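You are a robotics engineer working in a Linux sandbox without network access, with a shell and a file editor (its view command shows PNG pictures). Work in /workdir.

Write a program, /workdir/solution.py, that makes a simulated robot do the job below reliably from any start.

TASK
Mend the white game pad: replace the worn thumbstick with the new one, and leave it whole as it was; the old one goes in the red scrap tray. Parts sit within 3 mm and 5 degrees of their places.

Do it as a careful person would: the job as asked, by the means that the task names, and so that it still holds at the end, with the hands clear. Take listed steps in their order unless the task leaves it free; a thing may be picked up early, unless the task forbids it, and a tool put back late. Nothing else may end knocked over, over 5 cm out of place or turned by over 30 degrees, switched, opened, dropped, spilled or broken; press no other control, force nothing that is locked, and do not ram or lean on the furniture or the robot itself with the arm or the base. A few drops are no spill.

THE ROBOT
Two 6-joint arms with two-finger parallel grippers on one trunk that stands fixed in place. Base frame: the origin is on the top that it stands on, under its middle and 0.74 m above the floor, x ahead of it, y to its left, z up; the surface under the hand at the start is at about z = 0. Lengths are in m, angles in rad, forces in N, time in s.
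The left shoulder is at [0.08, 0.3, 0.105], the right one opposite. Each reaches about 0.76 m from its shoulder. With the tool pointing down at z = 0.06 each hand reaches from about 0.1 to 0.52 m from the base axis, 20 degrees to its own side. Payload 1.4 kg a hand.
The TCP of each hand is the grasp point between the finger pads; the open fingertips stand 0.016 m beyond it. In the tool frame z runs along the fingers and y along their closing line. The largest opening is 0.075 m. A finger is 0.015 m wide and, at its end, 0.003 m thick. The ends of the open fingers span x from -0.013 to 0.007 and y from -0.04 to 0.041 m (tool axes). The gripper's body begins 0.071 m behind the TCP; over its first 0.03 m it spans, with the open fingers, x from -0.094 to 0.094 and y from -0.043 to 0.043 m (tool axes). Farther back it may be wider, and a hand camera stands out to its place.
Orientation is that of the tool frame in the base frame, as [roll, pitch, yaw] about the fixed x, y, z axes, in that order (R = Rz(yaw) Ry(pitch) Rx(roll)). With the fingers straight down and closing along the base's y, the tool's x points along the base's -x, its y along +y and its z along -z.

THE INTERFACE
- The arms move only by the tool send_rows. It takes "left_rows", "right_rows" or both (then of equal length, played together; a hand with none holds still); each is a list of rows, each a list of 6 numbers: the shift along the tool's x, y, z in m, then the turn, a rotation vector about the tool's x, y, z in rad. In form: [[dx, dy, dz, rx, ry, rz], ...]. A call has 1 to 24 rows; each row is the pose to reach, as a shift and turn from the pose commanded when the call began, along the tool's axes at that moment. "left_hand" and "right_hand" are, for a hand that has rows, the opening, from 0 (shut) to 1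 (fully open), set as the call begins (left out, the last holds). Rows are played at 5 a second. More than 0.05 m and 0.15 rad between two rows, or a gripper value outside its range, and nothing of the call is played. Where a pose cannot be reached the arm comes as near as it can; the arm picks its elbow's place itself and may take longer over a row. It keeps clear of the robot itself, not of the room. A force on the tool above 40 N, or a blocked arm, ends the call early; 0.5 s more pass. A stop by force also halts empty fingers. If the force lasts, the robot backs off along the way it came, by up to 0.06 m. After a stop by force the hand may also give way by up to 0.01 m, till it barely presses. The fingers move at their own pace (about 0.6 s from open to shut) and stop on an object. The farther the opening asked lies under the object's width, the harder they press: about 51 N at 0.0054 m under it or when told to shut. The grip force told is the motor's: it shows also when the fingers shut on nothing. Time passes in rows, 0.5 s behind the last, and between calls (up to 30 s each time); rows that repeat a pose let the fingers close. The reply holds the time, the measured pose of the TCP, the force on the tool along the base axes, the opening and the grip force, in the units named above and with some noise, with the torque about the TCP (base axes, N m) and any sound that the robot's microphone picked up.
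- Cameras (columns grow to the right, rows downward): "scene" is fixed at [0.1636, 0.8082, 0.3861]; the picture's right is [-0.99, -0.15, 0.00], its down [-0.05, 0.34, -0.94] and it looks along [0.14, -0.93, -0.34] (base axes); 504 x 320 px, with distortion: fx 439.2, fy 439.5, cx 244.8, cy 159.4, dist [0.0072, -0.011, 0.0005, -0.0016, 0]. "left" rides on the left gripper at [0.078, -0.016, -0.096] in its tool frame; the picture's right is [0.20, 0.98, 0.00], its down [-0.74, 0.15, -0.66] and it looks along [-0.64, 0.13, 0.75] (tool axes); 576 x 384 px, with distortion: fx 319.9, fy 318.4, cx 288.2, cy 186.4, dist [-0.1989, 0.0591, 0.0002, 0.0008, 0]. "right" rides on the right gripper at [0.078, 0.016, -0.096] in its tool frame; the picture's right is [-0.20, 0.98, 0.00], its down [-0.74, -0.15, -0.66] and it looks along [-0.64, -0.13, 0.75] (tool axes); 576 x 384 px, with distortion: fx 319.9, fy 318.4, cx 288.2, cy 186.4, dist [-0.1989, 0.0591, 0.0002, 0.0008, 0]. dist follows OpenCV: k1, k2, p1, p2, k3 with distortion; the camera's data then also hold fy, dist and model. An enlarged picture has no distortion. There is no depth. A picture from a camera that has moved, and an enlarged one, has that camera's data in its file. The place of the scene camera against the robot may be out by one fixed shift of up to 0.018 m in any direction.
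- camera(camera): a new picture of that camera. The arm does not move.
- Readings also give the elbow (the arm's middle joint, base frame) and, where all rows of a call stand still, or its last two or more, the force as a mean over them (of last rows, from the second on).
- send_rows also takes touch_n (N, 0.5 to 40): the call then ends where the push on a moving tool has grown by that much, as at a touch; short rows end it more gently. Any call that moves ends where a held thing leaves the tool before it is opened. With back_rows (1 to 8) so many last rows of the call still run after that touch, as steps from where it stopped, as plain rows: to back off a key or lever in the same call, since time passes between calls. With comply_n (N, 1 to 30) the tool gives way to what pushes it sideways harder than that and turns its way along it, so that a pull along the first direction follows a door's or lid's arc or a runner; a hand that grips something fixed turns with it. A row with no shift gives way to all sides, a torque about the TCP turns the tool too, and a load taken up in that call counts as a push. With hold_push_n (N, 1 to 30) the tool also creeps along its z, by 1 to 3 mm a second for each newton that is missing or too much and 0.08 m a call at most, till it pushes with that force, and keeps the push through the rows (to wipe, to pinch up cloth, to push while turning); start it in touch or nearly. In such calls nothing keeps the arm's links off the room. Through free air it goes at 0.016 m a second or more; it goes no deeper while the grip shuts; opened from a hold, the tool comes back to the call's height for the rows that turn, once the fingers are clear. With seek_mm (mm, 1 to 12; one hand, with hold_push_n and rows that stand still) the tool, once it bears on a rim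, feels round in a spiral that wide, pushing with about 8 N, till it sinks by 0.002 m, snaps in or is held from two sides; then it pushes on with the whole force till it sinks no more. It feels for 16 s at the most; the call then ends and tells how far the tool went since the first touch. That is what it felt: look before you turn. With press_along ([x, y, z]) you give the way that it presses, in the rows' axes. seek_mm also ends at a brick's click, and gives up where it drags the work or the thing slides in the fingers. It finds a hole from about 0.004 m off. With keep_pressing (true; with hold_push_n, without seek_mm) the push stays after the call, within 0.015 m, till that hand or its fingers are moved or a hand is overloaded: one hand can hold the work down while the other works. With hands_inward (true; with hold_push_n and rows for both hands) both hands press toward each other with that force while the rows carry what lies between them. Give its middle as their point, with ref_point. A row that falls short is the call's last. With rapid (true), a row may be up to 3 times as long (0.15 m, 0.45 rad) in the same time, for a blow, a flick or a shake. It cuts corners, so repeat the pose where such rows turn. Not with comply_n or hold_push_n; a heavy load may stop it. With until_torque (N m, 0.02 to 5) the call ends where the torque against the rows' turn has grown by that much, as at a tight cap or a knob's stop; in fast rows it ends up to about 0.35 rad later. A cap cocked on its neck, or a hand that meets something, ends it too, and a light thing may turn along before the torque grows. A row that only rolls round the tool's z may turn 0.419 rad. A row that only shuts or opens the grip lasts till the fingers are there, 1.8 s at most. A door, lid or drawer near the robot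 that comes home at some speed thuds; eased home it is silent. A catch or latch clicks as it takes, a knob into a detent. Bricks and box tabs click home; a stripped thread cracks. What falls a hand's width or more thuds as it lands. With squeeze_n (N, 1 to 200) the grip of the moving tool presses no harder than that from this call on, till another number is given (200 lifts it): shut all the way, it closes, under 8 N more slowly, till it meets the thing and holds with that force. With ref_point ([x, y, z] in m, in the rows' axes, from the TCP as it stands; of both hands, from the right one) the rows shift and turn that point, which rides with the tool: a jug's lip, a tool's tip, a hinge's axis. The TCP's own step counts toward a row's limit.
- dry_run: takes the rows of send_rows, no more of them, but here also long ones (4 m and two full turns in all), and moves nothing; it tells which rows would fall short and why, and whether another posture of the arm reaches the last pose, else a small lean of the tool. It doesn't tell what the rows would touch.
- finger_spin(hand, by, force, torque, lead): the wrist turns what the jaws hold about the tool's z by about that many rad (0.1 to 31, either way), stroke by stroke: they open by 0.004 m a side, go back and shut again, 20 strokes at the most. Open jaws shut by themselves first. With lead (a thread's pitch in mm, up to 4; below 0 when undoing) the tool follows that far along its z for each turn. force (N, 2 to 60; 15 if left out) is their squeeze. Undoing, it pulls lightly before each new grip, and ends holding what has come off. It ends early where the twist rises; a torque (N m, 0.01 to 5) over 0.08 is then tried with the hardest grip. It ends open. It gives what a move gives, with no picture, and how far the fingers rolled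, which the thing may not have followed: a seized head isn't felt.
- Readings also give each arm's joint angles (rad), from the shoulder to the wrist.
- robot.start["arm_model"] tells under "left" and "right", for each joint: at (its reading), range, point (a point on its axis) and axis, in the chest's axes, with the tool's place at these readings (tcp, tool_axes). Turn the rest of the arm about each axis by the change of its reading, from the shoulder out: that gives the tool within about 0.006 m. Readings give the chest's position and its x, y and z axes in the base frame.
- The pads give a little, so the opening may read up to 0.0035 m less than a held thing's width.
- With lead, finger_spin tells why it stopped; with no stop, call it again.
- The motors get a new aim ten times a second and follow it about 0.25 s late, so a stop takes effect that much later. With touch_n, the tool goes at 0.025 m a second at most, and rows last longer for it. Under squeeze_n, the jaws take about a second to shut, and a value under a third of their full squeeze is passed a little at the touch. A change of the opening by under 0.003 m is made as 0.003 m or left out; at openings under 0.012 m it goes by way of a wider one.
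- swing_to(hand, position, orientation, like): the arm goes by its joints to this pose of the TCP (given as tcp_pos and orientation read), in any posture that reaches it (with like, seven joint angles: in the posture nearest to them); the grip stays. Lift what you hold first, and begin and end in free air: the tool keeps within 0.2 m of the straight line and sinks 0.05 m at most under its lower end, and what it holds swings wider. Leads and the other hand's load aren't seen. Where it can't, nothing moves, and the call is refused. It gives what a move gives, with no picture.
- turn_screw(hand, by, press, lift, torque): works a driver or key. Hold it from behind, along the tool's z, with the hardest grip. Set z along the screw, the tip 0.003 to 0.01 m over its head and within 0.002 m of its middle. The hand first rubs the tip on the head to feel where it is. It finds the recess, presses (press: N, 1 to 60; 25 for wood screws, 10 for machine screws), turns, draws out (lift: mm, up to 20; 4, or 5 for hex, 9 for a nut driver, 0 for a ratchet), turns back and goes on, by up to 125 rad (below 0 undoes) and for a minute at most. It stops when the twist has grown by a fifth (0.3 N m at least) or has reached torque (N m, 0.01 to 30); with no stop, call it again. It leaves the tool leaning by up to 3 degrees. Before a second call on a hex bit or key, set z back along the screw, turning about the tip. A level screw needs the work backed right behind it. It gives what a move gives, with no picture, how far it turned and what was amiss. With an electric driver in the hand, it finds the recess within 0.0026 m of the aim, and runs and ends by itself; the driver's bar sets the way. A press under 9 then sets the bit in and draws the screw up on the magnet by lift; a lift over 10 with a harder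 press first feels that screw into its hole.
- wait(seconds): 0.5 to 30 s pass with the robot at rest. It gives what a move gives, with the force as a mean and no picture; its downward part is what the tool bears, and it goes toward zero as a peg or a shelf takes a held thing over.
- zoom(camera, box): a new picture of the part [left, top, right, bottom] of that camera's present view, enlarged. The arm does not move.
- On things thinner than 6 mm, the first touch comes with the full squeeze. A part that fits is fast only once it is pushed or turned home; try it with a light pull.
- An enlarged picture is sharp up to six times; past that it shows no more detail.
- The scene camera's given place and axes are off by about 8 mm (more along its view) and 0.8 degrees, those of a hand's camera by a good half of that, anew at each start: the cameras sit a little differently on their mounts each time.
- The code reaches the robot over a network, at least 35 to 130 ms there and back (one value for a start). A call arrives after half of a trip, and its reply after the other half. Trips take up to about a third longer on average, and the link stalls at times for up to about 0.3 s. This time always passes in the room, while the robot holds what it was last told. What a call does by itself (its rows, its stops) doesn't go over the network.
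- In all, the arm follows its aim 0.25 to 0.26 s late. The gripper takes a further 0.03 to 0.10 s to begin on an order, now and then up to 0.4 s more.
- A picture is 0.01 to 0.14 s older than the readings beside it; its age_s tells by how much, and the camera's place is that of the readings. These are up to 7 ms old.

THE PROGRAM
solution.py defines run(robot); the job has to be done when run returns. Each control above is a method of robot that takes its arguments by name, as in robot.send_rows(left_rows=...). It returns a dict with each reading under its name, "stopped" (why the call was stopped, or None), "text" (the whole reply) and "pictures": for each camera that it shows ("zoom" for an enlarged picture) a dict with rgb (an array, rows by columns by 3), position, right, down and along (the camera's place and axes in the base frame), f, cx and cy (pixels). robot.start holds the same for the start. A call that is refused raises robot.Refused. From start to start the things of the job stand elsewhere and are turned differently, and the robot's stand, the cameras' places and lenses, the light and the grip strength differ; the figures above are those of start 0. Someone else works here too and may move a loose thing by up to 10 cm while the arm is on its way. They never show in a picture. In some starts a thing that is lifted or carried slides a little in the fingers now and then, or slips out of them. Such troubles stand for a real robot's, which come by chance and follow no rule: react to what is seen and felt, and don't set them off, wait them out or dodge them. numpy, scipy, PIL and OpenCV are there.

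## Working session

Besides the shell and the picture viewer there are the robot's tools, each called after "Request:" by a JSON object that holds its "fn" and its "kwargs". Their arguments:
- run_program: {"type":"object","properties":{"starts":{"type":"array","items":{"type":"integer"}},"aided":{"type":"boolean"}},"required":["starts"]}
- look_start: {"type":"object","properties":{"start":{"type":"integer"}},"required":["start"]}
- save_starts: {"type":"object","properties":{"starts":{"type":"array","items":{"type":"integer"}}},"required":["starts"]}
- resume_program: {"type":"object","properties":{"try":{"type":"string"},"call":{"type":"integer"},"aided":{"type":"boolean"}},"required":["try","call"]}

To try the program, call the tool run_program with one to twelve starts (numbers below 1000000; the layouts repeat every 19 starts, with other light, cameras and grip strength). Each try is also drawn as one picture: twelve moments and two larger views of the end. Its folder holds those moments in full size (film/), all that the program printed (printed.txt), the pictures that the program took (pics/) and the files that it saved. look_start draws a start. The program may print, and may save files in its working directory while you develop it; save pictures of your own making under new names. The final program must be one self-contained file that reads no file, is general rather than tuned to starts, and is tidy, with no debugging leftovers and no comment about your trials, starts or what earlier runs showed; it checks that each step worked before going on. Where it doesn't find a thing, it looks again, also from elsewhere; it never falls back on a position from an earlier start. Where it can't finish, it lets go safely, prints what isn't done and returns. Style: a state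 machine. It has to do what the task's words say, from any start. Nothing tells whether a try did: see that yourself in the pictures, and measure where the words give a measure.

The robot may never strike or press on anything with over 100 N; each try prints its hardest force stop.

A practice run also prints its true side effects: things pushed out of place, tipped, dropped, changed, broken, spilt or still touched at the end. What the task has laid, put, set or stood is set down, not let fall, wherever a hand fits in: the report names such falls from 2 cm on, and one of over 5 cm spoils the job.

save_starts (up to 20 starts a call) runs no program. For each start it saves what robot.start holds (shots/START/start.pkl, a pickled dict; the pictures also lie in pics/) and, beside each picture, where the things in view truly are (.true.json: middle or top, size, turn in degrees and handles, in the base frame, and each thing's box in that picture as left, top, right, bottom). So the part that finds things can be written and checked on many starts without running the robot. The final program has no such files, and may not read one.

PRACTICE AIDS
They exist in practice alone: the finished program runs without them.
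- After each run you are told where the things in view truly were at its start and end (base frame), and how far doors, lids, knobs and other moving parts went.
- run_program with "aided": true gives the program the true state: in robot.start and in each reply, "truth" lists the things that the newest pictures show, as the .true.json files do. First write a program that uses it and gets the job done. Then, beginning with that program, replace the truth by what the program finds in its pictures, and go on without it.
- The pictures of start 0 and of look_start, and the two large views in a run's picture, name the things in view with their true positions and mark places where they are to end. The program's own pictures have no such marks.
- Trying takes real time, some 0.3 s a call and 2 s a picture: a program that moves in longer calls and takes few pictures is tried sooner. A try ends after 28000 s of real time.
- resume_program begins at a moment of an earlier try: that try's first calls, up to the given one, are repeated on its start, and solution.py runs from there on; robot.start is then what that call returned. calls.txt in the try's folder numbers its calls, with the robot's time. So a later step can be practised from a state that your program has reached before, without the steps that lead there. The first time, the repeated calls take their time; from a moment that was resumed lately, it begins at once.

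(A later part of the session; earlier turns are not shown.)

Request:
{"fn": "run_program", "kwargs": {"starts": [138,139,140,141,142,143,144,145,146,147,148,149]}}

```text
start 138: the program ran to its end; ended at 1196 s after 569 calls; force stops 0; side effects: none; picture: runs/095_start138/film.png
truly, at the start (base frame, m): game pad body middle [0.387, 0.072, 0.029], turned -92.0 degrees; thumbstick middle [0.275, -0.045, 0.027], turned -90.0 degrees; thumbstick middle [0.402, 0.046, 0.041], turned -92.0 degrees; stick bracket middle [0.407, 0.072, 0.029], turned -92.0 degrees; face plate middle [0.41, 0.072, 0.033], turned -92.0 degrees; direction cross middle [0.42, 0.122, 0.051], turned -92.0 degrees; button disc middle [0.417, 0.02, 0.052], turned -92.0 degrees; worn thumbstick middle [0.403, 0.098, 0.041], turned -92.0 degrees; red scrap tray top [0.355, -0.14, 0.01], turned -90.0 degrees; red scrap tray middle [0.355, -0.14, 0.019], turned -90.0 degrees; beige work mat middle [0.355, 0.115, 0.003], turned -90.0 degrees; game pad leaflet middle [0.683, 0.144, 0.133], turned -87.0 degrees; white usb plug middle [0.436, 0.6, 0.006], turned -180.0 degrees; white usb plug middle [0.474, 0.6, 0.006], turned 180.0 degrees; blue usb plug middle [0.511, 0.6, 0.006], turned -180.0 degrees; blue usb plug middle [0.549, 0.6, 0.006], turned 180.0 degrees
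truly, at the end (base frame, m): game pad body middle [0.306, 0.051, 0.029], turned -35.0 degrees; thumbstick middle [0.294, 0.079, 0.041], turned -35.0 degrees; thumbstick middle [0.336, 0.049, 0.041], turned -35.0 degrees; stick bracket middle [0.318, 0.067, 0.029], turned -35.0 degrees; face plate middle [0.319, 0.07, 0.033], turned -35.0 degrees; direction cross middle [0.238, 0.106, 0.011], turned 0.0 degrees; button disc middle [0.272, 0.244, 0.011], turned -35.0 degrees; worn thumbstick middle [0.355, -0.14, 0.031], turned 0.0 degrees; red scrap tray top [0.355, -0.14, 0.01], turned -90.0 degrees; red scrap tray middle [0.355, -0.14, 0.019], turned -90.0 degrees; beige work mat middle [0.355, 0.115, 0.003], turned -90.0 degrees; white usb plug middle [0.436, 0.6, 0.006], turned -180.0 degrees; white usb plug middle [0.474, 0.6, 0.006], turned 180.0 degrees; blue usb plug middle [0.511, 0.6, 0.006], turned -180.0 degrees; blue usb plug middle [0.549, 0.6, 0.006], turned 180.0 degrees; game pad leaflet middle [0.683, 0.144, 0.133], turned -87.0 degrees
Done: new thumbstick aside
Done: game pad to the work place
Done: direction cross aside
Done: button disc aside
Done: face plate aside
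Done: lock cap aside
Done: stick bracket aside
Done: sound thumbstick checked
Done: worn thumbstick into the tray
Done: new thumbstick onto its seat
Done: sound thumbstick checked
Done: stick bracket onto its seat
Done: sound thumbstick checked
Done: new thumbstick checked
Done: lock cap onto its seat
Done: face plate onto its seat
Trouble in state 'grasp': the direction cross is not where it was
Trouble in state 'drag': the fingers cannot get at the direction cross
Trouble in state 'drag': the fingers cannot get at the direction cross
Trouble in state 'drag': the fingers cannot get at the direction cross
Trouble in state 'drag': the fingers cannot get at the direction cross
Trouble in state 'drag': the fingers cannot get at the direction cross
Not done: direction cross onto its seat
Not done: button disc onto its seat
Not done: game pad back to its place

start 139: the program ran to its end; ended at 1654 s after 559 calls; force stops 0; side effects: none; picture: runs/095_start139/film.png
truly, at the start (base frame, m): game pad body middle [0.256, 0.154, 0.029], turned -94.0 degrees; thumbstick middle [0.225, -0.095, 0.027], turned -90.0 degrees; thumbstick middle [0.27, 0.127, 0.041], turned -94.0 degrees; stick bracket middle [0.276, 0.152, 0.029], turned -94.0 degrees; face plate middle [0.279, 0.152, 0.033], turned -94.0 degrees; direction cross middle [0.291, 0.203, 0.051], turned -94.0 degrees; button disc middle [0.285, 0.101, 0.052], turned -94.0 degrees; worn thumbstick middle [0.274, 0.179, 0.041], turned -94.0 degrees; red scrap tray top [0.305, -0.19, 0.01], turned -90.0 degrees; red scrap tray middle [0.305, -0.19, 0.019], turned -90.0 degrees; game pad leaflet middle [0.592, 0.118, 0.133], turned -93.0 degrees; beige work mat middle [0.305, 0.065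, 0.003], turned -90.0 degrees; white usb plug middle [0.386, 0.55, 0.006], turned -180.0 degrees; white usb plug middle [0.424, 0.55, 0.006], turned 180.0 degrees; blue usb plug middle [0.461, 0.55, 0.006], turned -180.0 degrees; blue usb plug middle [0.499, 0.55, 0.006], turned 180.0 degrees
truly, at the end (base frame, m): game pad body middle [0.306, 0.048, 0.029], turned -31.0 degrees; thumbstick middle [0.225, -0.095, 0.027], turned -90.0 degrees; thumbstick middle [0.366, 0.081, 0.025], turned -35.0 degrees; stick bracket middle [0.336, 0.095, 0.024], turned -26.0 degrees; lock cap middle [0.277, 0.301, 0.011], turned -33.0 degrees; face plate middle [0.363, 0.19, 0.019], turned -33.0 degrees; direction cross middle [0.251, 0.188, 0.011], turned -33.0 degrees; button disc middle [0.273, 0.246, 0.011], turned -33.0 degrees; worn thumbstick middle [0.306, 0.094, 0.032], turned -33.0 degrees; red scrap tray middle [0.305, -0.19, 0.019], turned -90.0 degrees; white usb plug middle [0.386, 0.55, 0.006], turned -180.0 degrees; white usb plug middle [0.424, 0.55, 0.006], turned 180.0 degrees; blue usb plug middle [0.461, 0.55, 0.006], turned -180.0 degrees; beige work mat middle [0.305, 0.065, 0.003], turned -90.0 degrees; blue usb plug middle [0.499, 0.55, 0.006], turned 180.0 degrees; game pad leaflet middle [0.592, 0.118, 0.133], turned -93.0 degrees
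Done: new thumbstick aside
Done: game pad to the work place
Done: direction cross aside
Done: button disc aside
Done: face plate aside
Done: lock cap aside
Trouble in state 'lift': the left arm was stopped: stopped in row 6 (left hand): the held thing left the tool; the commanded pose is now the measured one
Trouble in state 'grasp': the stick bracket is not where it was
Trouble in state 'drag': the fingers cannot get at the stick bracket
Trouble in state 'drag': the fingers cannot get at the stick bracket
Trouble in state 'drag': the fingers cannot get at the stick bracket
Trouble in state 'drag': the fingers cannot get at the stick bracket
Not done: stick bracket aside
Not done: sound thumbstick checked
Not done: worn thumbstick into the tray
Not done: new thumbstick onto its seat
Not done: sound thumbstick checked
Not done: stick bracket onto its seat
Not done: sound thumbstick checked
Not done: new thumbstick checked
Not done: lock cap onto its seat
Not done: face plate onto its seat
Not done: direction cross onto its seat
Not done: button disc onto its seat
Not done: game pad back to its place

start 140: the program ran to its end; ended at 823 s after 561 calls; force stops 0; side effects: none; picture: runs/095_start140/film.png
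truly, at the start (base frame, m): game pad body middle [0.312, 0.186, 0.029], turned -42.0 degrees; thumbstick middle [0.342, 0.18, 0.041], turned -42.0 degrees; face plate middle [0.327, 0.203, 0.033], turned -42.0 degrees; direction cross middle [0.295, 0.243, 0.051], turned -42.0 degrees; button disc middle [0.371, 0.175, 0.052], turned -42.0 degrees; worn thumbstick middle [0.303, 0.215, 0.041], turned -42.0 degrees; red scrap tray middle [0.305, -0.19, 0.019], turned -90.0 degrees; beige work mat middle [0.305, 0.065, 0.003], turned -90.0 degrees; white usb plug middle [0.386, 0.55, 0.006], turned -180.0 degrees; white usb plug middle [0.424, 0.55, 0.006], turned 180.0 degrees; black video plug middle [0.349, 0.55, 0.006], turned 180.0 degrees; blue usb plug middle [0.461, 0.55, 0.006], turned -180.0 degrees; black video plug middle [0.311, 0.55, 0.006], turned -180.0 degrees; blue usb plug middle [0.499, 0.55, 0.006], turned 180.0 degrees; yellow network plug middle [0.274, 0.548, 0.007], turned 180.0 degrees; game pad leaflet middle [0.606, 0.052, 0.133], turned -95.0 degrees
truly, at the end (base frame, m): game pad body middle [0.304, 0.188, 0.029], turned -42.0 degrees; thumbstick middle [0.295, 0.218, 0.041], turned -132.0 degrees; thumbstick middle [0.334, 0.183, 0.041], turned -42.0 degrees; stick bracket middle [0.317, 0.204, 0.029], turned -42.0 degrees; face plate middle [0.319, 0.205, 0.033], turned -42.0 degrees; direction cross middle [0.287, 0.246, 0.051], turned -41.0 degrees; button disc middle [0.363, 0.178, 0.052], turned -42.0 degrees; worn thumbstick middle [0.303, -0.191, 0.031], turned -1.0 degrees; red scrap tray top [0.305, -0.19, 0.01], turned -90.0 degrees; red scrap tray middle [0.305, -0.19, 0.019], turned -90.0 degrees; black video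 plug middle [0.311, 0.55, 0.006], turned -180.0 degrees; black video plug middle [0.349, 0.55, 0.006], turned 180.0 degrees; yellow network plug middle [0.274, 0.548, 0.007], turned 180.0 degrees; white usb plug middle [0.386, 0.55, 0.006], turned -180.0 degrees; yellow network plug middle [0.236, 0.548, 0.007], turned -180.0 degrees; white usb plug middle [0.424, 0.55, 0.006], turned 180.0 degrees
Done: new thumbstick aside
Done: game pad to the work place
Done: direction cross aside
Done: button disc aside
Done: face plate aside
Done: lock cap aside
Done: stick bracket aside
Done: sound thumbstick checked
Done: worn thumbstick into the tray
Done: new thumbstick onto its seat
Done: sound thumbstick checked
Done: stick bracket onto its seat
Done: sound thumbstick checked
Done: new thumbstick checked
Done: lock cap onto its seat
Done: face plate onto its seat
Done: direction cross onto its seat
Done: button disc onto its seat
Done: game pad back to its place
The game pad is mended.

start 141: the program ran to its end; ended at 869 s after 577 calls; force stops 0; side effects: none; picture: runs/095_start141/film.png
truly, at the start (base frame, m): game pad body middle [0.313, 0.152, 0.029], turned -109.0 degrees; thumbstick middle [0.32, 0.123, 0.041], turned -109.0 degrees; stick bracket middle [0.332, 0.146, 0.029], turned -109.0 degrees; face plate middle [0.335, 0.145, 0.033], turned -109.0 degrees; direction cross middle [0.36, 0.19, 0.051], turned -109.0 degrees; button disc middle [0.327, 0.094, 0.052], turned -109.0 degrees; worn thumbstick middle [0.336, 0.172, 0.041], turned -109.0 degrees; red scrap tray top [0.355, -0.24, 0.01], turned -90.0 degrees; red scrap tray middle [0.355, -0.24, 0.019], turned -90.0 degrees; black video plug middle [0.399,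 0.5, 0.006], turned 180.0 degrees; black video plug middle [0.361, 0.5, 0.006], turned -180.0 degrees; white usb plug middle [0.436, 0.5, 0.006], turned -180.0 degrees; yellow network plug middle [0.324, 0.498, 0.007], turned 180.0 degrees; white usb plug middle [0.474, 0.5, 0.006], turned 180.0 degrees; blue usb plug middle [0.511, 0.5, 0.006], turned -180.0 degrees; blue usb plug middle [0.549, 0.5, 0.006], turned 180.0 degrees
truly, at the end (base frame, m): game pad body middle [0.307, 0.149, 0.029], turned -110.0 degrees; thumbstick middle [0.33, 0.168, 0.041], turned -110.0 degrees; thumbstick middle [0.313, 0.119, 0.041], turned -110.0 degrees; stick bracket middle [0.326, 0.142, 0.029], turned -110.0 degrees; face plate middle [0.328, 0.142, 0.033], turned -110.0 degrees; direction cross middle [0.354, 0.186, 0.051], turned -109.0 degrees; button disc middle [0.319, 0.09, 0.052], turned -110.0 degrees; worn thumbstick middle [0.357, -0.24, 0.031], turned -1.0 degrees; red scrap tray top [0.355, -0.239, 0.01], turned -90.0 degrees; red scrap tray middle [0.355, -0.239, 0.019], turned -90.0 degrees; yellow network plug middle [0.324, 0.498, 0.007], turned 180.0 degrees; black video plug middle [0.361, 0.5, 0.006], turned -180.0 degrees; black video plug middle [0.399, 0.5, 0.006], turned 180.0 degrees; white usb plug middle [0.436, 0.5, 0.006], turned -180.0 degrees; white usb plug middle [0.474, 0.5, 0.006], turned 180.0 degrees; blue usb plug middle [0.511, 0.5, 0.006], turned -180.0 degrees
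Done: new thumbstick aside
Done: game pad to the work place
Done: direction cross aside
Done: button disc aside
Done: face plate aside
Done: lock cap aside
Done: stick bracket aside
Done: sound thumbstick checked
Done: worn thumbstick into the tray
Done: new thumbstick onto its seat
Done: sound thumbstick checked
Done: stick bracket onto its seat
Done: sound thumbstick checked
Done: new thumbstick checked
Done: lock cap onto its seat
Done: face plate onto its seat
Done: direction cross onto its seat
Done: button disc onto its seat
Done: game pad back to its place
The game pad is mended.

start 142: the program ran to its end; ended at 967 s after 632 calls; force stops 0; side effects: none; picture: runs/095_start142/film.png
truly, at the start (base frame, m): game pad body middle [0.405, 0.182, 0.029], turned -75.0 degrees; thumbstick middle [0.427, 0.161, 0.041], turned -75.0 degrees; stick bracket middle [0.425, 0.187, 0.029], turned -75.0 degrees; face plate middle [0.427, 0.188, 0.033], turned -75.0 degrees; direction cross middle [0.423, 0.239, 0.051], turned -75.0 degrees; button disc middle [0.449, 0.141, 0.052], turned -75.0 degrees; worn thumbstick middle [0.414, 0.211, 0.041], turned -75.0 degrees; red scrap tray middle [0.355, -0.14, 0.019], turned -90.0 degrees; beige work mat middle [0.355, 0.115, 0.003], turned -90.0 degrees; black video plug middle [0.399, 0.6, 0.006], turned 180.0 degrees; white usb plug middle [0.436, 0.6, 0.006], turned -180.0 degrees; white usb plug middle [0.474, 0.6, 0.006], turned 180.0 degrees; game pad leaflet middle [0.668, 0.087, 0.133], turned -91.0 degrees; blue usb plug middle [0.511, 0.6, 0.006], turned -180.0 degrees; blue usb plug middle [0.549, 0.6, 0.006], turned 180.0 degrees; white usb lead middle [0.455, 0.721, 0.003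]
truly, at the end (base frame, m): game pad body middle [0.398, 0.182, 0.029], turned -74.0 degrees; thumbstick middle [0.406, 0.211, 0.041], turned -75.0 degrees; thumbstick middle [0.42, 0.161, 0.041], turned -74.0 degrees; stick bracket middle [0.417, 0.187, 0.029], turned -75.0 degrees; face plate middle [0.42, 0.188, 0.033], turned -74.0 degrees; direction cross middle [0.415, 0.239, 0.051], turned -74.0 degrees; button disc middle [0.442, 0.141, 0.052], turned -74.0 degrees; worn thumbstick middle [0.356, -0.143, 0.031], turned 0.0 degrees; red scrap tray top [0.355, -0.14, 0.01], turned -90.0 degrees; red scrap tray middle [0.355, -0.14, 0.019], turned -90.0 degrees; beige work mat middle [0.355, 0.115, 0.003], turned -90.0 degrees; black video plug middle [0.399, 0.6, 0.006], turned 180.0 degrees; white usb plug middle [0.436, 0.6, 0.006], turned -180.0 degrees; white usb plug middle [0.474, 0.6, 0.006], turned 180.0 degrees; blue usb plug middle [0.511, 0.6, 0.006], turned -180.0 degrees; blue usb plug middle [0.549, 0.6, 0.006], turned 180.0 degrees
Done: new thumbstick aside
Done: game pad to the work place
Done: direction cross aside
Done: button disc aside
Done: face plate aside
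Done: lock cap aside
Done: stick bracket aside
Done: sound thumbstick checked
Done: worn thumbstick into the tray
Done: new thumbstick onto its seat
Done: sound thumbstick checked
Trouble in state 'grasp': the stick bracket is not where it was
Done: stick bracket aside
Done: sound thumbstick checked
Done: new thumbstick checked
Trouble in state 'carry': the stick bracket has slid to the very fingertips
Done: stick bracket aside
Done: sound thumbstick checked
Done: new thumbstick checked
Done: stick bracket onto its seat
Done: sound thumbstick checked
Done: new thumbstick checked
Done: lock cap onto its seat
Done: face plate onto its seat
Done: direction cross onto its seat
Done: button disc onto its seat
Done: game pad back to its place
The game pad is mended.

start 143: the program ran to its end; ended at 832 s after 549 calls; force stops 0; side effects: none; picture: runs/095_start143/film.png
truly, at the start (base frame, m): game pad body middle [0.342, 0.184, 0.029], turned -136.0 degrees; thumbstick middle [0.335, 0.155, 0.041], turned -136.0 degrees; stick bracket middle [0.356, 0.17, 0.029], turned -136.0 degrees; face plate middle [0.358, 0.168, 0.033], turned -136.0 degrees; direction cross middle [0.401, 0.197, 0.051], turned -136.0 degrees; button disc middle [0.328, 0.126, 0.052], turned -136.0 degrees; worn thumbstick middle [0.372, 0.191, 0.041], turned -136.0 degrees; red scrap tray top [0.355, -0.19, 0.01], turned -90.0 degrees; red scrap tray middle [0.355, -0.19, 0.019], turned -90.0 degrees; beige work mat middle [0.355, 0.065, 0.003], turned -90.0 degrees; black video plug middle [0.399, 0.55, 0.006], turned 180.0 degrees; white usb plug middle [0.436, 0.55, 0.006], turned -180.0 degrees; black video plug middle [0.361, 0.55, 0.006], turned -180.0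 degrees; yellow network plug middle [0.324, 0.548, 0.007], turned 180.0 degrees; white usb plug middle [0.474, 0.55, 0.006], turned 180.0 degrees; blue usb plug middle [0.511, 0.55, 0.006], turned -180.0 degrees
truly, at the end (base frame, m): game pad body middle [0.334, 0.188, 0.029], turned -135.0 degrees; thumbstick middle [0.364, 0.195, 0.041], turned 135.0 degrees; thumbstick middle [0.327, 0.159, 0.041], turned -135.0 degrees; stick bracket middle [0.348, 0.174, 0.029], turned -135.0 degrees; face plate middle [0.35, 0.172, 0.033], turned -135.0 degrees; direction cross middle [0.393, 0.202, 0.051], turned -134.0 degrees; button disc middle [0.32, 0.13, 0.052], turned -135.0 degrees; worn thumbstick middle [0.357, -0.194, 0.031], turned 0.0 degrees; red scrap tray top [0.355, -0.19, 0.01], turned -90.0 degrees; red scrap tray middle [0.355, -0.19, 0.019], turned -90.0 degrees; yellow network plug middle [0.324, 0.548, 0.007], turned 180.0 degrees; black video plug middle [0.361, 0.55, 0.006], turned -180.0 degrees; yellow network plug middle [0.286, 0.548, 0.007], turned -180.0 degrees; black video plug middle [0.399, 0.55, 0.006], turned 180.0 degrees; green audio plug middle [0.249, 0.548, 0.006], turned 180.0 degrees; white usb plug middle [0.436, 0.55, 0.006], turned -180.0 degrees
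Done: new thumbstick aside
Done: game pad to the work place
Done: direction cross aside
Done: button disc aside
Done: face plate aside
Done: lock cap aside
Done: stick bracket aside
Done: sound thumbstick checked
Done: worn thumbstick into the tray
Done: new thumbstick onto its seat
Done: sound thumbstick checked
Done: stick bracket onto its seat
Done: sound thumbstick checked
Done: new thumbstick checked
Done: lock cap onto its seat
Done: face plate onto its seat
Done: direction cross onto its seat
Done: button disc onto its seat
Done: game pad back to its place
The game pad is mended.

start 144: the program ran to its end; ended at 912 s after 580 calls; force stops 0; side effects: none; picture: runs/095_start144/film.png
truly, at the start (base frame, m): game pad body middle [0.426, 0.082, 0.029], turned -94.0 degrees; thumbstick middle [0.334, -0.024, 0.027], turned -94.0 degrees; thumbstick middle [0.439, 0.054, 0.041], turned -94.0 degrees; stick bracket middle [0.446, 0.08, 0.029], turned -94.0 degrees; face plate middle [0.448, 0.08, 0.033], turned -94.0 degrees; direction cross middle [0.461, 0.13, 0.051], turned -94.0 degrees; button disc middle [0.453, 0.028, 0.052], turned -94.0 degrees; worn thumbstick middle [0.443, 0.106, 0.041], turned -94.0 degrees; red scrap tray top [0.355, -0.14, 0.01], turned -90.0 degrees; red scrap tray middle [0.355, -0.14, 0.019], turned -90.0 degrees; beige work mat middle [0.355, 0.115, 0.003], turned -90.0 degrees; black video plug middle [0.399, 0.6, 0.006], turned 180.0 degrees; white usb plug middle [0.436, 0.6, 0.006], turned -180.0 degrees; game pad leaflet middle [0.665, 0.093, 0.133], turned -79.0 degrees; white usb plug middle [0.474, 0.6, 0.006], turned 180.0 degrees; blue usb plug middle [0.511, 0.6, 0.006], turned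 -180.0 degrees
truly, at the end (base frame, m): game pad body middle [0.426, 0.076, 0.029], turned -95.0 degrees; thumbstick middle [0.444, 0.101, 0.041], turned -95.0 degrees; thumbstick middle [0.44, 0.049, 0.041], turned -95.0 degrees; stick bracket middle [0.446, 0.075, 0.029], turned -95.0 degrees; face plate middle [0.448, 0.074, 0.033], turned -95.0 degrees; direction cross middle [0.462, 0.124, 0.051], turned -94.0 degrees; button disc middle [0.453, 0.023, 0.052], turned -95.0 degrees; worn thumbstick middle [0.356, -0.14, 0.031], turned 0.0 degrees; red scrap tray top [0.355, -0.14, 0.01], turned -90.0 degrees; red scrap tray middle [0.355, -0.14, 0.019], turned -90.0 degrees; beige work mat middle [0.355, 0.115, 0.003], turned -90.0 degrees; black video plug middle [0.399, 0.6, 0.006], turned 180.0 degrees; white usb plug middle [0.436, 0.6, 0.006], turned -180.0 degrees; white usb plug middle [0.474, 0.6, 0.006], turned 180.0 degrees; blue usb plug middle [0.511, 0.6, 0.006], turned -180.0 degrees; blue usb plug middle [0.549, 0.6, 0.006], turned 180.0 degrees
Done: new thumbstick aside
Done: game pad to the work place
Done: direction cross aside
Done: button disc aside
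Done: face plate aside
Done: lock cap aside
Done: stick bracket aside
Done: sound thumbstick checked
Done: worn thumbstick into the tray
Done: new thumbstick onto its seat
Done: sound thumbstick checked
Done: stick bracket onto its seat
Done: sound thumbstick checked
Done: new thumbstick checked
Done: lock cap onto its seat
Done: face plate onto its seat
Done: direction cross onto its seat
Done: button disc onto its seat
Done: game pad back to its place
The game pad is mended.

start 145: the program ran to its end; ended at 888 s after 571 calls; force stops 0; side effects: none; picture: runs/095_start145/film.png
truly, at the start (base frame, m): game pad body middle [0.369, 0.054, 0.029], turned -74.0 degrees; thumbstick middle [0.225, -0.045, 0.027], turned -90.0 degrees; thumbstick middle [0.391, 0.034, 0.041], turned -74.0 degrees; face plate middle [0.39, 0.06, 0.033], turned -74.0 degrees; direction cross middle [0.385, 0.112, 0.051], turned -74.0 degrees; button disc middle [0.413, 0.014, 0.052], turned -74.0 degrees; worn thumbstick middle [0.377, 0.084, 0.041], turned -74.0 degrees; red scrap tray top [0.305, -0.14, 0.01], turned -90.0 degrees; red scrap tray middle [0.305, -0.14, 0.019], turned -90.0 degrees; beige work mat middle [0.305, 0.115, 0.003], turned -90.0 degrees; blue usb plug middle [0.461, 0.6, 0.006], turned -180.0 degrees; blue usb plug middle [0.499, 0.6, 0.006], turned 180.0 degrees; game pad leaflet middle [0.631, 0.018, 0.133], turned -77.0 degrees
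truly, at the end (base frame, m): game pad body middle [0.364, 0.049, 0.029], turned -73.0 degrees; thumbstick middle [0.371, 0.078, 0.041], turned -73.0 degrees; thumbstick middle [0.387, 0.028, 0.041], turned -73.0 degrees; stick bracket middle [0.384, 0.054, 0.029], turned -72.0 degrees; face plate middle [0.386, 0.055, 0.033], turned -73.0 degrees; direction cross middle [0.379, 0.107, 0.051], turned -72.0 degrees; button disc middle [0.41, 0.009, 0.052], turned -73.0 degrees; worn thumbstick middle [0.303, -0.139, 0.031], turned -3.0 degrees; red scrap tray top [0.305, -0.14, 0.01], turned -90.0 degrees; red scrap tray middle [0.305, -0.14, 0.019], turned -90.0 degrees; beige work mat middle [0.305, 0.115, 0.003], turned -90.0 degrees; blue usb plug middle [0.461, 0.6, 0.006], turned -180.0 degrees; blue usb plug middle [0.499, 0.6, 0.006], turned 180.0 degrees; game pad leaflet middle [0.631, 0.018, 0.133], turned -77.0 degrees; blue usb lead middle [0.48, 0.722, 0.003]
Done: new thumbstick aside
Done: game pad to the work place
Done: direction cross aside
Done: button disc aside
Done: face plate aside
Done: lock cap aside
Done: stick bracket aside
Done: sound thumbstick checked
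Done: worn thumbstick into the tray
Done: new thumbstick onto its seat
Done: sound thumbstick checked
Done: stick bracket onto its seat
Done: sound thumbstick checked
Done: new thumbstick checked
Done: lock cap onto its seat
Done: face plate onto its seat
Done: direction cross onto its seat
Done: button disc onto its seat
Done: game pad back to its place
The game pad is mended.

start 146: the program ran to its end; ended at 749 s after 515 calls; force stops 0; side effects: none; picture: runs/095_start146/film.png
truly, at the start (base frame, m): game pad body middle [0.356, 0.183, 0.029], turned -93.0 degrees; thumbstick middle [0.225, -0.095, 0.027], turned -90.0 degrees; thumbstick middle [0.37, 0.156, 0.041], turned -93.0 degrees; stick bracket middle [0.376, 0.182, 0.029], turned -93.0 degrees; face plate middle [0.378, 0.182, 0.033], turned -93.0 degrees; direction cross middle [0.39, 0.232, 0.051], turned -93.0 degrees; button disc middle [0.385, 0.13, 0.052], turned -93.0 degrees; worn thumbstick middle [0.373, 0.208, 0.041], turned -93.0 degrees; red scrap tray middle [0.305, -0.19, 0.019], turned -90.0 degrees; game pad leaflet middle [0.615, 0.127, 0.133], turned -97.0 degrees; beige work mat middle [0.305, 0.065, 0.003], turned -90.0 degrees; white usb plug middle [0.386, 0.55, 0.006], turned -180.0 degrees; white usb plug middle [0.424, 0.55, 0.006], turned 180.0 degrees; black video plug middle [0.349, 0.55, 0.006], turned 180.0 degrees; blue usb plug middle [0.461, 0.55, 0.006], turned -180.0 degrees; black video plug middle [0.311, 0.55, 0.006], turned -180.0 degrees
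truly, at the end (base frame, m): game pad body middle [0.349, 0.184, 0.029], turned -94.0 degrees; thumbstick middle [0.366, 0.209, 0.041], turned 176.0 degrees; thumbstick middle [0.362, 0.157, 0.041], turned -94.0 degrees; stick bracket middle [0.369, 0.182, 0.029], turned -94.0 degrees; face plate middle [0.371, 0.182, 0.033], turned -94.0 degrees; direction cross middle [0.384, 0.232, 0.051], turned -94.0 degrees; button disc middle [0.377, 0.131, 0.052], turned -94.0 degrees; worn thumbstick middle [0.306, -0.192, 0.031], turned 1.0 degrees; red scrap tray top [0.305, -0.19, 0.01], turned -90.0 degrees; red scrap tray middle [0.305, -0.19, 0.019], turned -90.0 degrees; black video plug middle [0.311, 0.55, 0.006], turned -180.0 degrees; black video plug middle [0.349, 0.55, 0.006], turned 180.0 degrees; yellow network plug middle [0.274, 0.548, 0.007], turned 180.0 degrees; white usb plug middle [0.386, 0.55, 0.006], turned -180.0 degrees; white usb plug middle [0.424, 0.55, 0.006], turned 180.0 degrees; blue usb plug middle [0.461, 0.55, 0.006], turned -180.0 degrees
Done: new thumbstick aside
Done: game pad to the work place
Done: direction cross aside
Done: button disc aside
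Done: face plate aside
Done: lock cap aside
Done: stick bracket aside
Done: sound thumbstick checked
Done: worn thumbstick into the tray
Done: new thumbstick onto its seat
Done: sound thumbstick checked
Done: stick bracket onto its seat
Done: sound thumbstick checked
Done: new thumbstick checked
Done: lock cap onto its seat
Done: face plate onto its seat
Done: direction cross onto its seat
Done: button disc onto its seat
Done: game pad back to its place
The game pad is mended.

start 147: the program ran to its end; ended at 964 s after 612 calls; force stops 0; side effects: none; picture: runs/095_start147/film.png
truly, at the start (base frame, m): game pad body middle [0.341, 0.176, 0.029], turned -110.0 degrees; thumbstick middle [0.337, -0.082, 0.027], turned 136.0 degrees; thumbstick middle [0.346, 0.146, 0.041], turned -110.0 degrees; stick bracket middle [0.359, 0.169, 0.029], turned -110.0 degrees; face plate middle [0.362, 0.168, 0.033], turned -110.0 degrees; direction cross middle [0.388, 0.213, 0.051], turned -110.0 degrees; button disc middle [0.353, 0.117, 0.052], turned -110.0 degrees; worn thumbstick middle [0.364, 0.195, 0.041], turned -110.0 degrees; red scrap tray top [0.355, -0.19, 0.01], turned -90.0 degrees; red scrap tray middle [0.355, -0.19, 0.019], turned -90.0 degrees; beige work mat middle [0.355, 0.065, 0.003], turned -90.0 degrees; black video plug middle [0.399, 0.55, 0.006], turned 180.0 degrees; black video plug middle [0.361, 0.55, 0.006], turned -180.0 degrees; white usb plug middle [0.436, 0.55, 0.006], turned -180.0 degrees; yellow network plug middle [0.324, 0.548, 0.007], turned 180.0 degrees; white usb plug middle [0.474, 0.55, 0.006], turned 180.0 degrees
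truly, at the end (base frame, m): game pad body middle [0.331, 0.178, 0.029], turned -110.0 degrees; thumbstick middle [0.354, 0.197, 0.041], turned 160.0 degrees; thumbstick middle [0.336, 0.148, 0.041], turned -110.0 degrees; stick bracket middle [0.349, 0.172, 0.029], turned -110.0 degrees; face plate middle [0.352, 0.17, 0.033], turned -110.0 degrees; direction cross middle [0.378, 0.215, 0.051], turned -109.0 degrees; button disc middle [0.343, 0.119, 0.052], turned -110.0 degrees; worn thumbstick middle [0.354, -0.19, 0.031], turned -2.0 degrees; red scrap tray top [0.356, -0.189, 0.01], turned -90.0 degrees; red scrap tray middle [0.356, -0.189, 0.019], turned -90.0 degrees; yellow network plug middle [0.324, 0.548, 0.007], turned 180.0 degrees; yellow network plug middle [0.286, 0.548, 0.007], turned -180.0 degrees; black video plug middle [0.361, 0.55, 0.006], turned -180.0 degrees; green audio plug middle [0.249, 0.548, 0.006], turned 180.0 degrees; black video plug middle [0.399, 0.55, 0.006], turned 180.0 degrees; green audio plug middle [0.211, 0.548, 0.006], turned -180.0 degrees
Done: new thumbstick aside
Done: game pad to the work place
Done: direction cross aside
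Done: button disc aside
Done: face plate aside
Done: lock cap aside
Done: stick bracket aside
Done: sound thumbstick checked
Done: worn thumbstick into the tray
Done: new thumbstick onto its seat
Done: sound thumbstick checked
Trouble in state 'carry': the stick bracket has slid to the very fingertips
Done: stick bracket aside
Done: sound thumbstick checked
Done: new thumbstick checked
Done: stick bracket onto its seat
Done: sound thumbstick checked
Done: new thumbstick checked
Done: lock cap onto its seat
Done: face plate onto its seat
Done: direction cross onto its seat
Done: button disc onto its seat
Done: game pad back to its place
The game pad is mended.

start 148: the program ran to its end; ended at 876 s after 581 calls; force stops 0; side effects: none; picture: runs/095_start148/film.png
truly, at the start (base frame, m): game pad body middle [0.356, 0.108, 0.029], turned -76.0 degrees; thumbstick middle [0.225, -0.045, 0.027], turned -90.0 degrees; thumbstick middle [0.377, 0.087, 0.041], turned -76.0 degrees; face plate middle [0.377, 0.114, 0.033], turned -76.0 degrees; direction cross middle [0.374, 0.165, 0.051], turned -76.0 degrees; button disc middle [0.399, 0.066, 0.052], turned -76.0 degrees; worn thumbstick middle [0.364, 0.137, 0.041], turned -76.0 degrees; red scrap tray top [0.305, -0.14, 0.01], turned -90.0 degrees; red scrap tray middle [0.305, -0.14, 0.019], turned -90.0 degrees; beige work mat middle [0.305, 0.115, 0.003], turned -90.0 degrees; game pad leaflet middle [0.618, 0.059, 0.133], turned -77.0 degrees; white usb plug middle [0.386, 0.6, 0.006], turned -180.0 degrees; white usb plug middle [0.424, 0.6, 0.006], turned 180.0 degrees; black video plug middle [0.349, 0.6, 0.006], turned 180.0 degrees; blue usb plug middle [0.461, 0.6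, 0.006], turned -180.0 degrees; black video plug middle [0.311, 0.6, 0.006], turned -180.0 degrees
truly, at the end (base frame, m): game pad body middle [0.349, 0.107, 0.029], turned -78.0 degrees; thumbstick middle [0.358, 0.136, 0.041], turned -78.0 degrees; thumbstick middle [0.37, 0.085, 0.041], turned -78.0 degrees; stick bracket middle [0.368, 0.111, 0.029], turned -77.0 degrees; face plate middle [0.371, 0.112, 0.033], turned -78.0 degrees; direction cross middle [0.369, 0.164, 0.051], turned -77.0 degrees; button disc middle [0.391, 0.064, 0.052], turned -78.0 degrees; worn thumbstick middle [0.304, -0.143, 0.031], turned 1.0 degrees; red scrap tray top [0.306, -0.139, 0.01], turned -90.0 degrees; red scrap tray middle [0.306, -0.139, 0.019], turned -90.0 degrees; beige work mat middle [0.306, 0.116, 0.003], turned -90.0 degrees; black video plug middle [0.311, 0.6, 0.006], turned -180.0 degrees; black video plug middle [0.349, 0.6, 0.006], turned 180.0 degrees; yellow network plug middle [0.274, 0.598, 0.007], turned 180.0 degrees; white usb plug middle [0.386, 0.6, 0.006], turned -180.0 degrees; yellow network plug middle [0.236, 0.598, 0.007], turned -180.0 degrees
Done: new thumbstick aside
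Done: game pad to the work place
Done: direction cross aside
Done: button disc aside
Done: face plate aside
Done: lock cap aside
Done: stick bracket aside
Done: sound thumbstick checked
Done: worn thumbstick into the tray
Done: new thumbstick onto its seat
Done: sound thumbstick checked
Done: stick bracket onto its seat
Done: sound thumbstick checked
Done: new thumbstick checked
Done: lock cap onto its seat
Done: face plate onto its seat
Done: direction cross onto its seat
Done: button disc onto its seat
Done: game pad back to its place
The game pad is mended.

start 149: the program ran to its end; ended at 887 s after 602 calls; force stops 0; side effects: none; picture: runs/095_start149/film.png
truly, at the start (base frame, m): game pad body middle [0.296, 0.197, 0.029], turned -118.0 degrees; thumbstick middle [0.298, 0.167, 0.041], turned -118.0 degrees; face plate middle [0.316, 0.187, 0.033], turned -118.0 degrees; direction cross middle [0.348, 0.228, 0.051], turned -118.0 degrees; button disc middle [0.3, 0.137, 0.052], turned -118.0 degrees; worn thumbstick middle [0.322, 0.213, 0.041], turned -118.0 degrees; red scrap tray middle [0.305, -0.19, 0.019], turned -90.0 degrees; beige work mat middle [0.305, 0.065, 0.003], turned -90.0 degrees; white usb plug middle [0.386, 0.55, 0.006], turned -180.0 degrees; white usb plug middle [0.424, 0.55, 0.006], turned 180.0 degrees; black video plug middle [0.349, 0.55, 0.006], turned 180.0 degrees; blue usb plug middle [0.461, 0.55, 0.006], turned -180.0 degrees; black video plug middle [0.311, 0.55, 0.006], turned -180.0 degrees; blue usb plug middle [0.499, 0.55, 0.006], turned 180.0 degrees; yellow network plug middle [0.274, 0.548, 0.007], turned 180.0 degrees; yellow network plug middle [0.236, 0.548, 0.007], turned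 -180.0 degrees
truly, at the end (base frame, m): game pad body middle [0.289, 0.191, 0.029], turned -118.0 degrees; thumbstick middle [0.316, 0.207, 0.041], turned 62.0 degrees; thumbstick middle [0.291, 0.161, 0.041], turned -118.0 degrees; stick bracket middle [0.308, 0.182, 0.029], turned -118.0 degrees; face plate middle [0.309, 0.181, 0.033], turned -119.0 degrees; direction cross middle [0.341, 0.221, 0.051], turned -118.0 degrees; button disc middle [0.293, 0.131, 0.052], turned -119.0 degrees; worn thumbstick middle [0.31, -0.186, 0.031], turned -93.0 degrees; red scrap tray top [0.306, -0.19, 0.01], turned -90.0 degrees; red scrap tray middle [0.306, -0.19, 0.019], turned -90.0 degrees; black video plug middle [0.311, 0.55, 0.006], turned -180.0 degrees; black video plug middle [0.349, 0.55, 0.006], turned 180.0 degrees; yellow network plug middle [0.274, 0.548, 0.007], turned 180.0 degrees; white usb plug middle [0.386, 0.55, 0.006], turned -180.0 degrees; yellow network plug middle [0.236, 0.548, 0.007], turned -180.0 degrees; white usb plug middle [0.424, 0.55, 0.006], turned 180.0 degrees
Done: new thumbstick aside
Done: game pad to the work place
Done: direction cross aside
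Done: button disc aside
Done: face plate aside
Done: lock cap aside
Done: stick bracket aside
Done: sound thumbstick checked
Done: worn thumbstick into the tray
Done: new thumbstick onto its seat
Done: sound thumbstick checked
Done: stick bracket onto its seat
Done: sound thumbstick checked
Done: new thumbstick checked
Done: lock cap onto its seat
Done: face plate onto its seat
Done: direction cross onto its seat
Done: button disc onto its seat
Done: game pad back to its place
The game pad is mended.
```

```bash
cd /workdir; cat dev/zp.py; tail -130 runs/095_start138/calls.txt | awk '{printf "%s:%s:%s ",$1,$2,$4}'; echo; echo; grep -n "stopp\|left the" runs/095_start139/calls.txt | head; sed -n 195,300p runs/095_start139/calls.txt | awk '{printf "%s:%s:%s ",$1,$2,$4}'; sed -n 300,330p src/g_job.py
```

```text
import sys,glob,os
sys.path.insert(0,'/workdir/dev')
from PIL import Image, ImageDraw
run,out,cols,scale=sys.argv[1],sys.argv[2],int(sys.argv[3]),float(sys.argv[4])
calls=[int(l.split()[0]) for l in open(f'runs/{run}/calls.txt') if l.split()[-1]=='zoom']
files=sorted(glob.glob(f'runs/{run}/pics/*_zoom.png'),key=lambda f:int(os.path.basename(f).split('_')[0]))
print(len(calls),len(files))
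M=dict(zip(calls,files))
ims=[(c,Image.open(M[int(c)]).convert('RGB')) for c in sys.argv[5:]]
w,h=int(576*scale),int(384*scale)
W=Image.new('RGB',(w*min(cols,len(ims)),h*((len(ims)+cols-1)//cols)))
for i,(c,m) in enumerate(ims):
    W.paste(m.resize((w,h),Image.LANCZOS),(w*(i%cols),h*(i//cols)));ImageDraw.Draw(W).text((w*(i%cols)+2,h*(i//cols)),c,fill=(255,0,0))
W.save(out)
440:659.0:send_rows 441:659.1:zoom 442:659.2:zoom 443:660.8:send_rows 444:661.6:send_rows 445:662.9:send_rows 446:665.1:send_rows 447:665.2:zoom 448:665.4:zoom 449:670.3:send_rows 450:671.2:send_rows 451:673.4:send_rows 452:675.9:send_rows 453:676.0:zoom 454:677.9:send_rows 455:679.1:send_rows 456:680.2:send_rows 457:681.4:send_rows 458:682.6:send_rows 459:683.8:send_rows 460:685.7:send_rows 461:687.7:send_rows 462:688.5:send_rows 463:690.1:send_rows 464:690.1:zoom 465:690.4:zoom 466:692.1:send_rows 467:696.9:send_rows 468:697.0:zoom 469:700.8:send_rows 470:700.9:zoom 471:701.1:zoom 472:702.2:send_rows 473:703.4:send_rows 474:706.4:send_rows 475:709.0:send_rows 476:709.1:zoom 477:711.8:send_rows 478:711.8:zoom 479:713.9:zoom 480:719.2:send_rows 481:720.4:send_rows 482:722.2:send_rows 483:725.6:send_rows 484:725.6:zoom 485:727.3:send_rows 486:730.3:send_rows 487:730.3:zoom 488:730.6:zoom 489:756.2:zoom 490:762.7:zoom 491:769.4:zoom 492:779.8:send_rows 493:779.8:zoom 494:780.0:zoom 495:803.2:zoom 496:808.6:zoom 497:813.5:zoom 498:819.0:zoom 499:824.3:send_rows 500:825.4:send_rows 501:827.0:send_rows 502:831.1:send_rows 503:831.1:zoom 504:831.3:zoom 505:833.6:send_rows 506:833.7:zoom 507:833.9:zoom 508:856.3:zoom 509:862.4:zoom 510:867.8:zoom 511:877.8:send_rows 512:877.8:zoom 513:878.0:zoom 514:900.7:zoom 515:906.1:zoom 516:911.6:zoom 517:917.6:zoom 518:922.9:send_rows 519:924.1:send_rows 520:925.7:send_rows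 521:929.7:send_rows 522:929.8:zoom 523:931.5:send_rows 524:934.5:send_rows 525:934.6:zoom 526:934.8:zoom 527:958.6:zoom 528:965.7:zoom 529:971.8:zoom 530:982.3:send_rows 531:982.4:zoom 532:982.6:zoom 533:1003.6:zoom 534:1009.0:zoom 535:1014.2:zoom 536:1019.6:zoom 537:1025.0:send_rows 538:1026.2:send_rows 539:1027.8:send_rows 540:1031.8:send_rows 541:1031.9:zoom 542:1032.1:zoom 543:1034.4:send_rows 544:1034.5:zoom 545:1034.7:zoom 546:1058.6:zoom 547:1065.0:zoom 548:1072.3:zoom 549:1082.4:send_rows 550:1082.5:zoom 551:1082.8:zoom 552:1105.0:zoom 553:1110.7:zoom 554:1116.2:zoom 555:1127.6:send_rows 556:1129.4:send_rows 557:1129.5:zoom 558:1129.7:zoom 559:1159.7:zoom 560:1165.8:zoom 561:1171.7:zoom 562:1180.1:send_rows 563:1180.2:zoom 564:1182.2:zoom 565:1182.7:zoom 566:1188.5:send_rows 567:1189.6:send_rows 568:1191.2:send_rows 569:1195.7:send_rows 

195:334.2:zoom 196:335.8:send_rows 197:337.3:send_rows 198:338.7:send_rows 199:340.2:send_rows 200:341.7:send_rows 201:343.3:send_rows 202:345.9:send_rows 203:348.5:send_rows 204:348.6:zoom 205:348.9:zoom 206:350.4:send_rows 207:351.9:send_rows 208:353.3:send_rows 209:354.8:send_rows 210:356.3:send_rows 211:356.4:zoom 212:356.6:zoom 213:356.9:zoom 214:357.1:zoom 215:358.6:send_rows 216:358.7:zoom 217:358.9:zoom 218:361.2:send_rows 219:362.1:send_rows 220:363.8:send_rows 221:365.8:send_rows 222:367.5:send_rows 223:368.3:swing_to 224:370.8:send_rows 225:370.9:zoom 226:372.7:zoom 227:374.7:send_rows 228:374.8:zoom 229:376.6:zoom 230:385.8:zoom 231:393.4:zoom 232:401.5:zoom 233:413.3:send_rows 234:413.4:zoom 235:415.1:zoom 236:425.3:zoom 237:432.6:zoom 238:439.7:zoom 239:458.3:send_rows 240:458.4:zoom 241:459.4:zoom 242:470.8:send_rows 243:470.9:zoom 244:477.9:zoom 245:486.3:send_rows 246:487.5:send_rows 247:490.0:send_rows 248:491.7:send_rows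 249:493.8:send_rows 250:493.9:zoom 251:495.6:zoom 252:498.8:send_rows 253:499.0:zoom 254:514.7:zoom 255:515.1:zoom 256:515.5:zoom 257:516.0:zoom 258:521.1:send_rows 259:521.2:zoom 260:533.4:zoom 261:533.8:zoom 262:534.2:zoom 263:534.7:zoom 264:539.3:send_rows 265:539.4:zoom 266:555.7:zoom 267:556.2:zoom 268:559.8:send_rows 269:560.0:zoom 270:573.8:zoom 271:574.2:zoom 272:574.6:zoom 273:578.5:send_rows 274:580.1:send_rows 275:581.0:swing_to 276:585.9:send_rows 277:586.0:zoom 278:603.0:zoom 279:603.4:zoom 280:603.9:zoom 281:604.4:zoom 282:609.6:send_rows 283:614.0:send_rows 284:614.1:zoom 285:626.7:zoom 286:627.3:zoom 287:627.7:zoom 288:628.1:zoom 289:633.0:send_rows 290:633.1:zoom 291:649.3:zoom 292:649.7:zoom 293:650.2:zoom 294:650.6:zoom 295:655.1:send_rows 296:655.2:zoom 297:667.5:zoom 298:668.0:zoom 299:668.5:zoom 300:668.9:zoom     def over_seat(self, height, nudge=(0, 0)):
        """The tool's pose with the carried part that high over its seat."""
        return self.places[PAD] @ self.seats[self.part] @ pose((*nudge, height)) @ inv(self.in_hand)

    def state_pull(self):
        """Pulls harder and harder, with the pad held down as hard, until the part pops off."""
        arm = self.arm
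        links, start, holding = arm.links, arm.tool[2, 3], self.right.links
        for force in range(6, 34, 3):
            if self.pressing:
                self.bear_down(holding, np.clip(force, *HOLD_DOWN))
            arm.strain(links, (force - 3, force - 1.5, force, force))
            if self.fast <= self.push_fits() or arm.tool[2, 3] > start + 10:
                break
        if self.fast <= self.push_fits() or self.measure() > 7:
            self.fast = self.push_fits()
            return "lift"
        arm.strain(links, (3, 0, -2, 0))
        raise Trouble(f"the {self.part.name} does not come off")

    def state_lift(self):
        part, arm = self.part, self.arm
        if self.measure() < 22 and part is BRACKET:
            return "thread"
        top = part.entries[0][0]
        arm.go(self.over_seat(top + 10), step=6)
        if self.fast > self.push_fits():
            return "pull"  # it has snapped in again
        if self.measure() < top:
            raise Trouble(f"the {part.name} has not come clear of the pad")
        return "carry"
```

View /workdir/runs/095_start138/film.png

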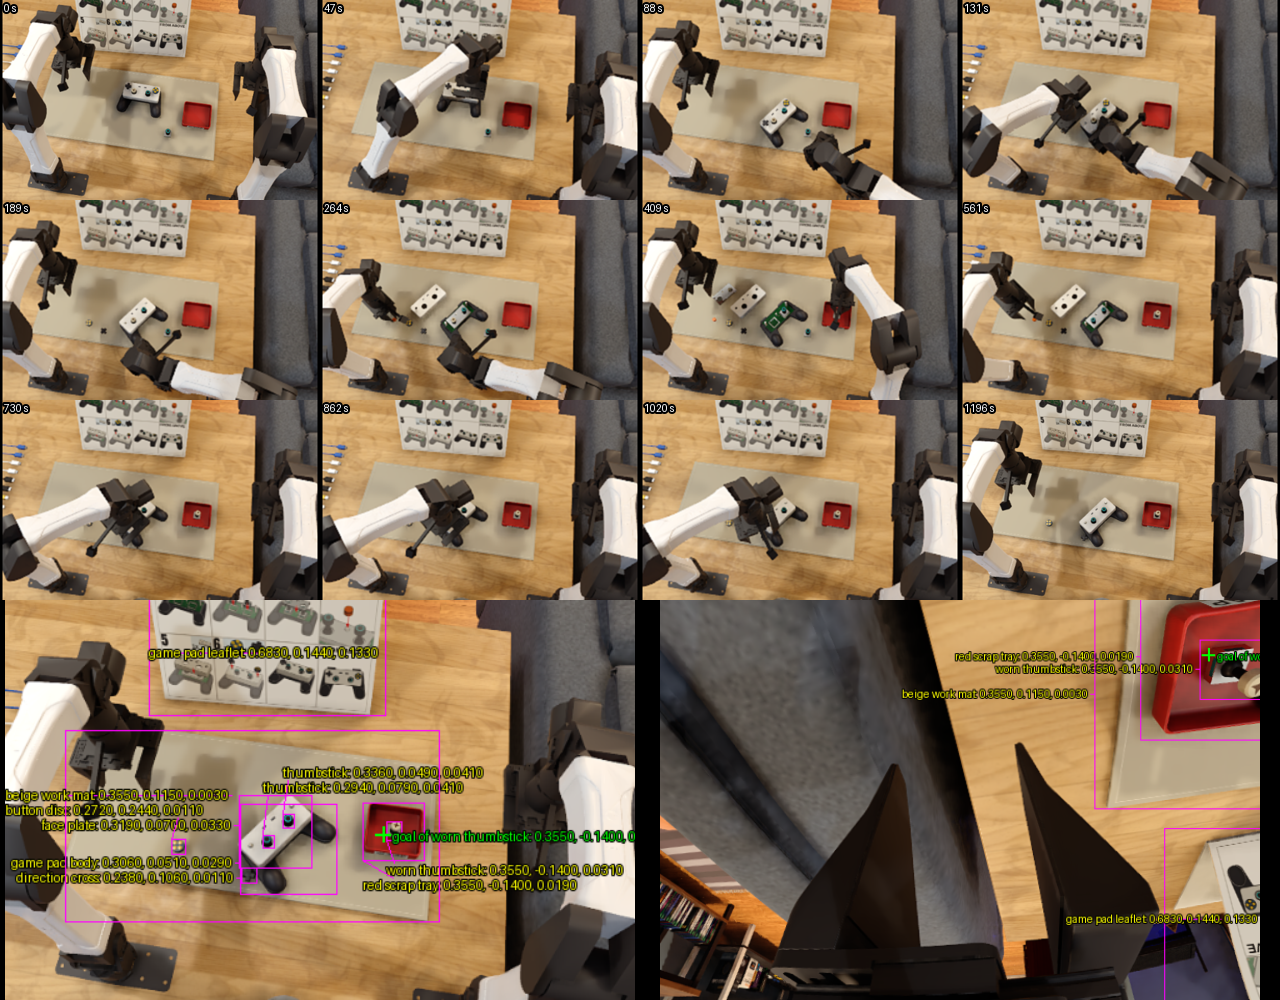

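View /workdir/runs/095_start139/film.png

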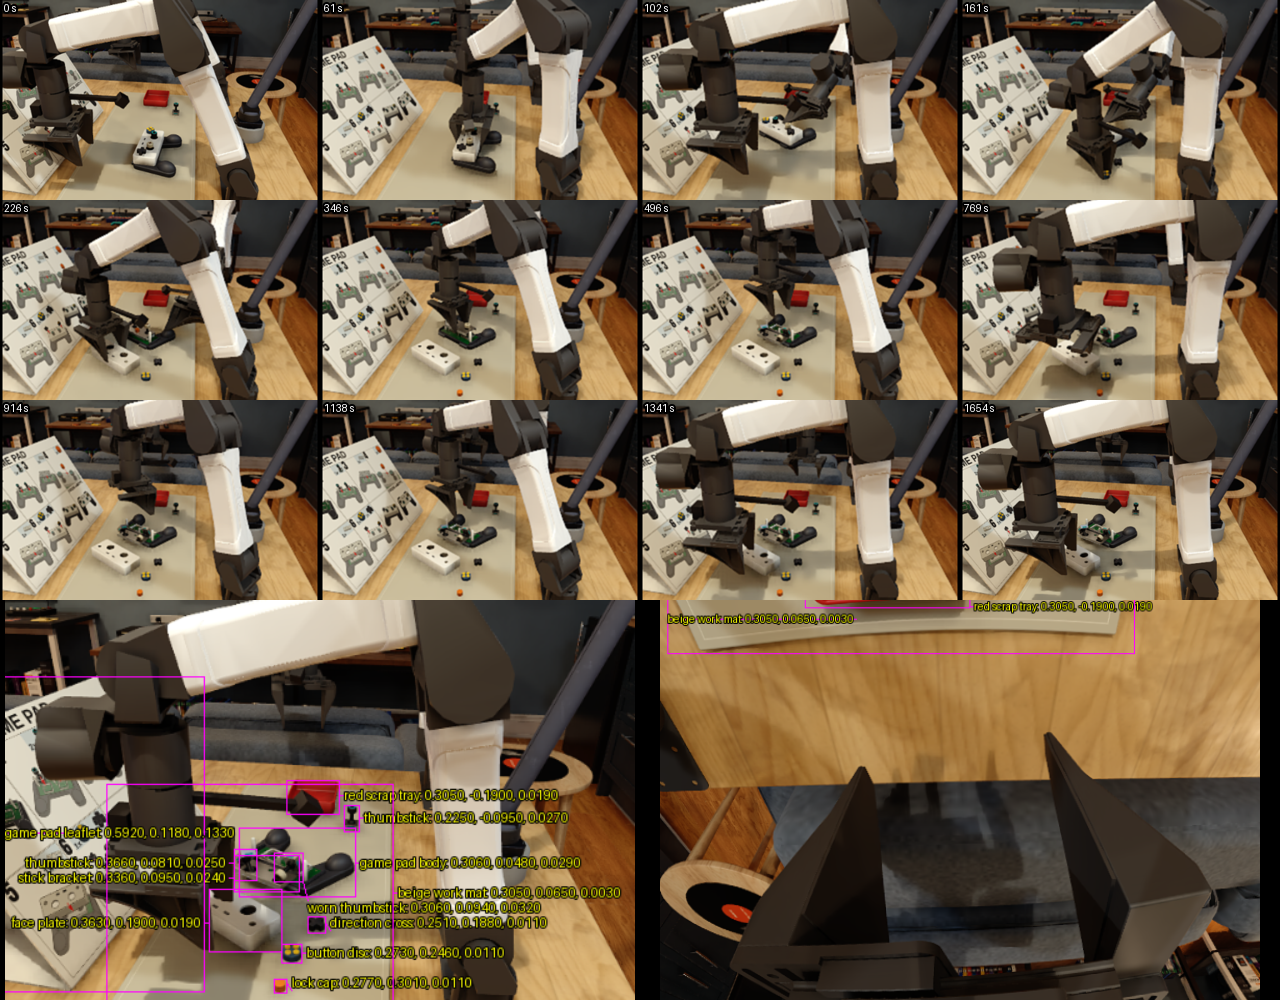

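```bash
cd /workdir; python3 dev/zp.py 095_start138 dev/m.png 3 0.8 465 468 470 471 476 478 479 484 494; python3 dev/zp.py 095_start139 dev/m2.png 3 0.8 204 211 213 214 216 217 225 229 235
```

```text
229 229
318 318
```

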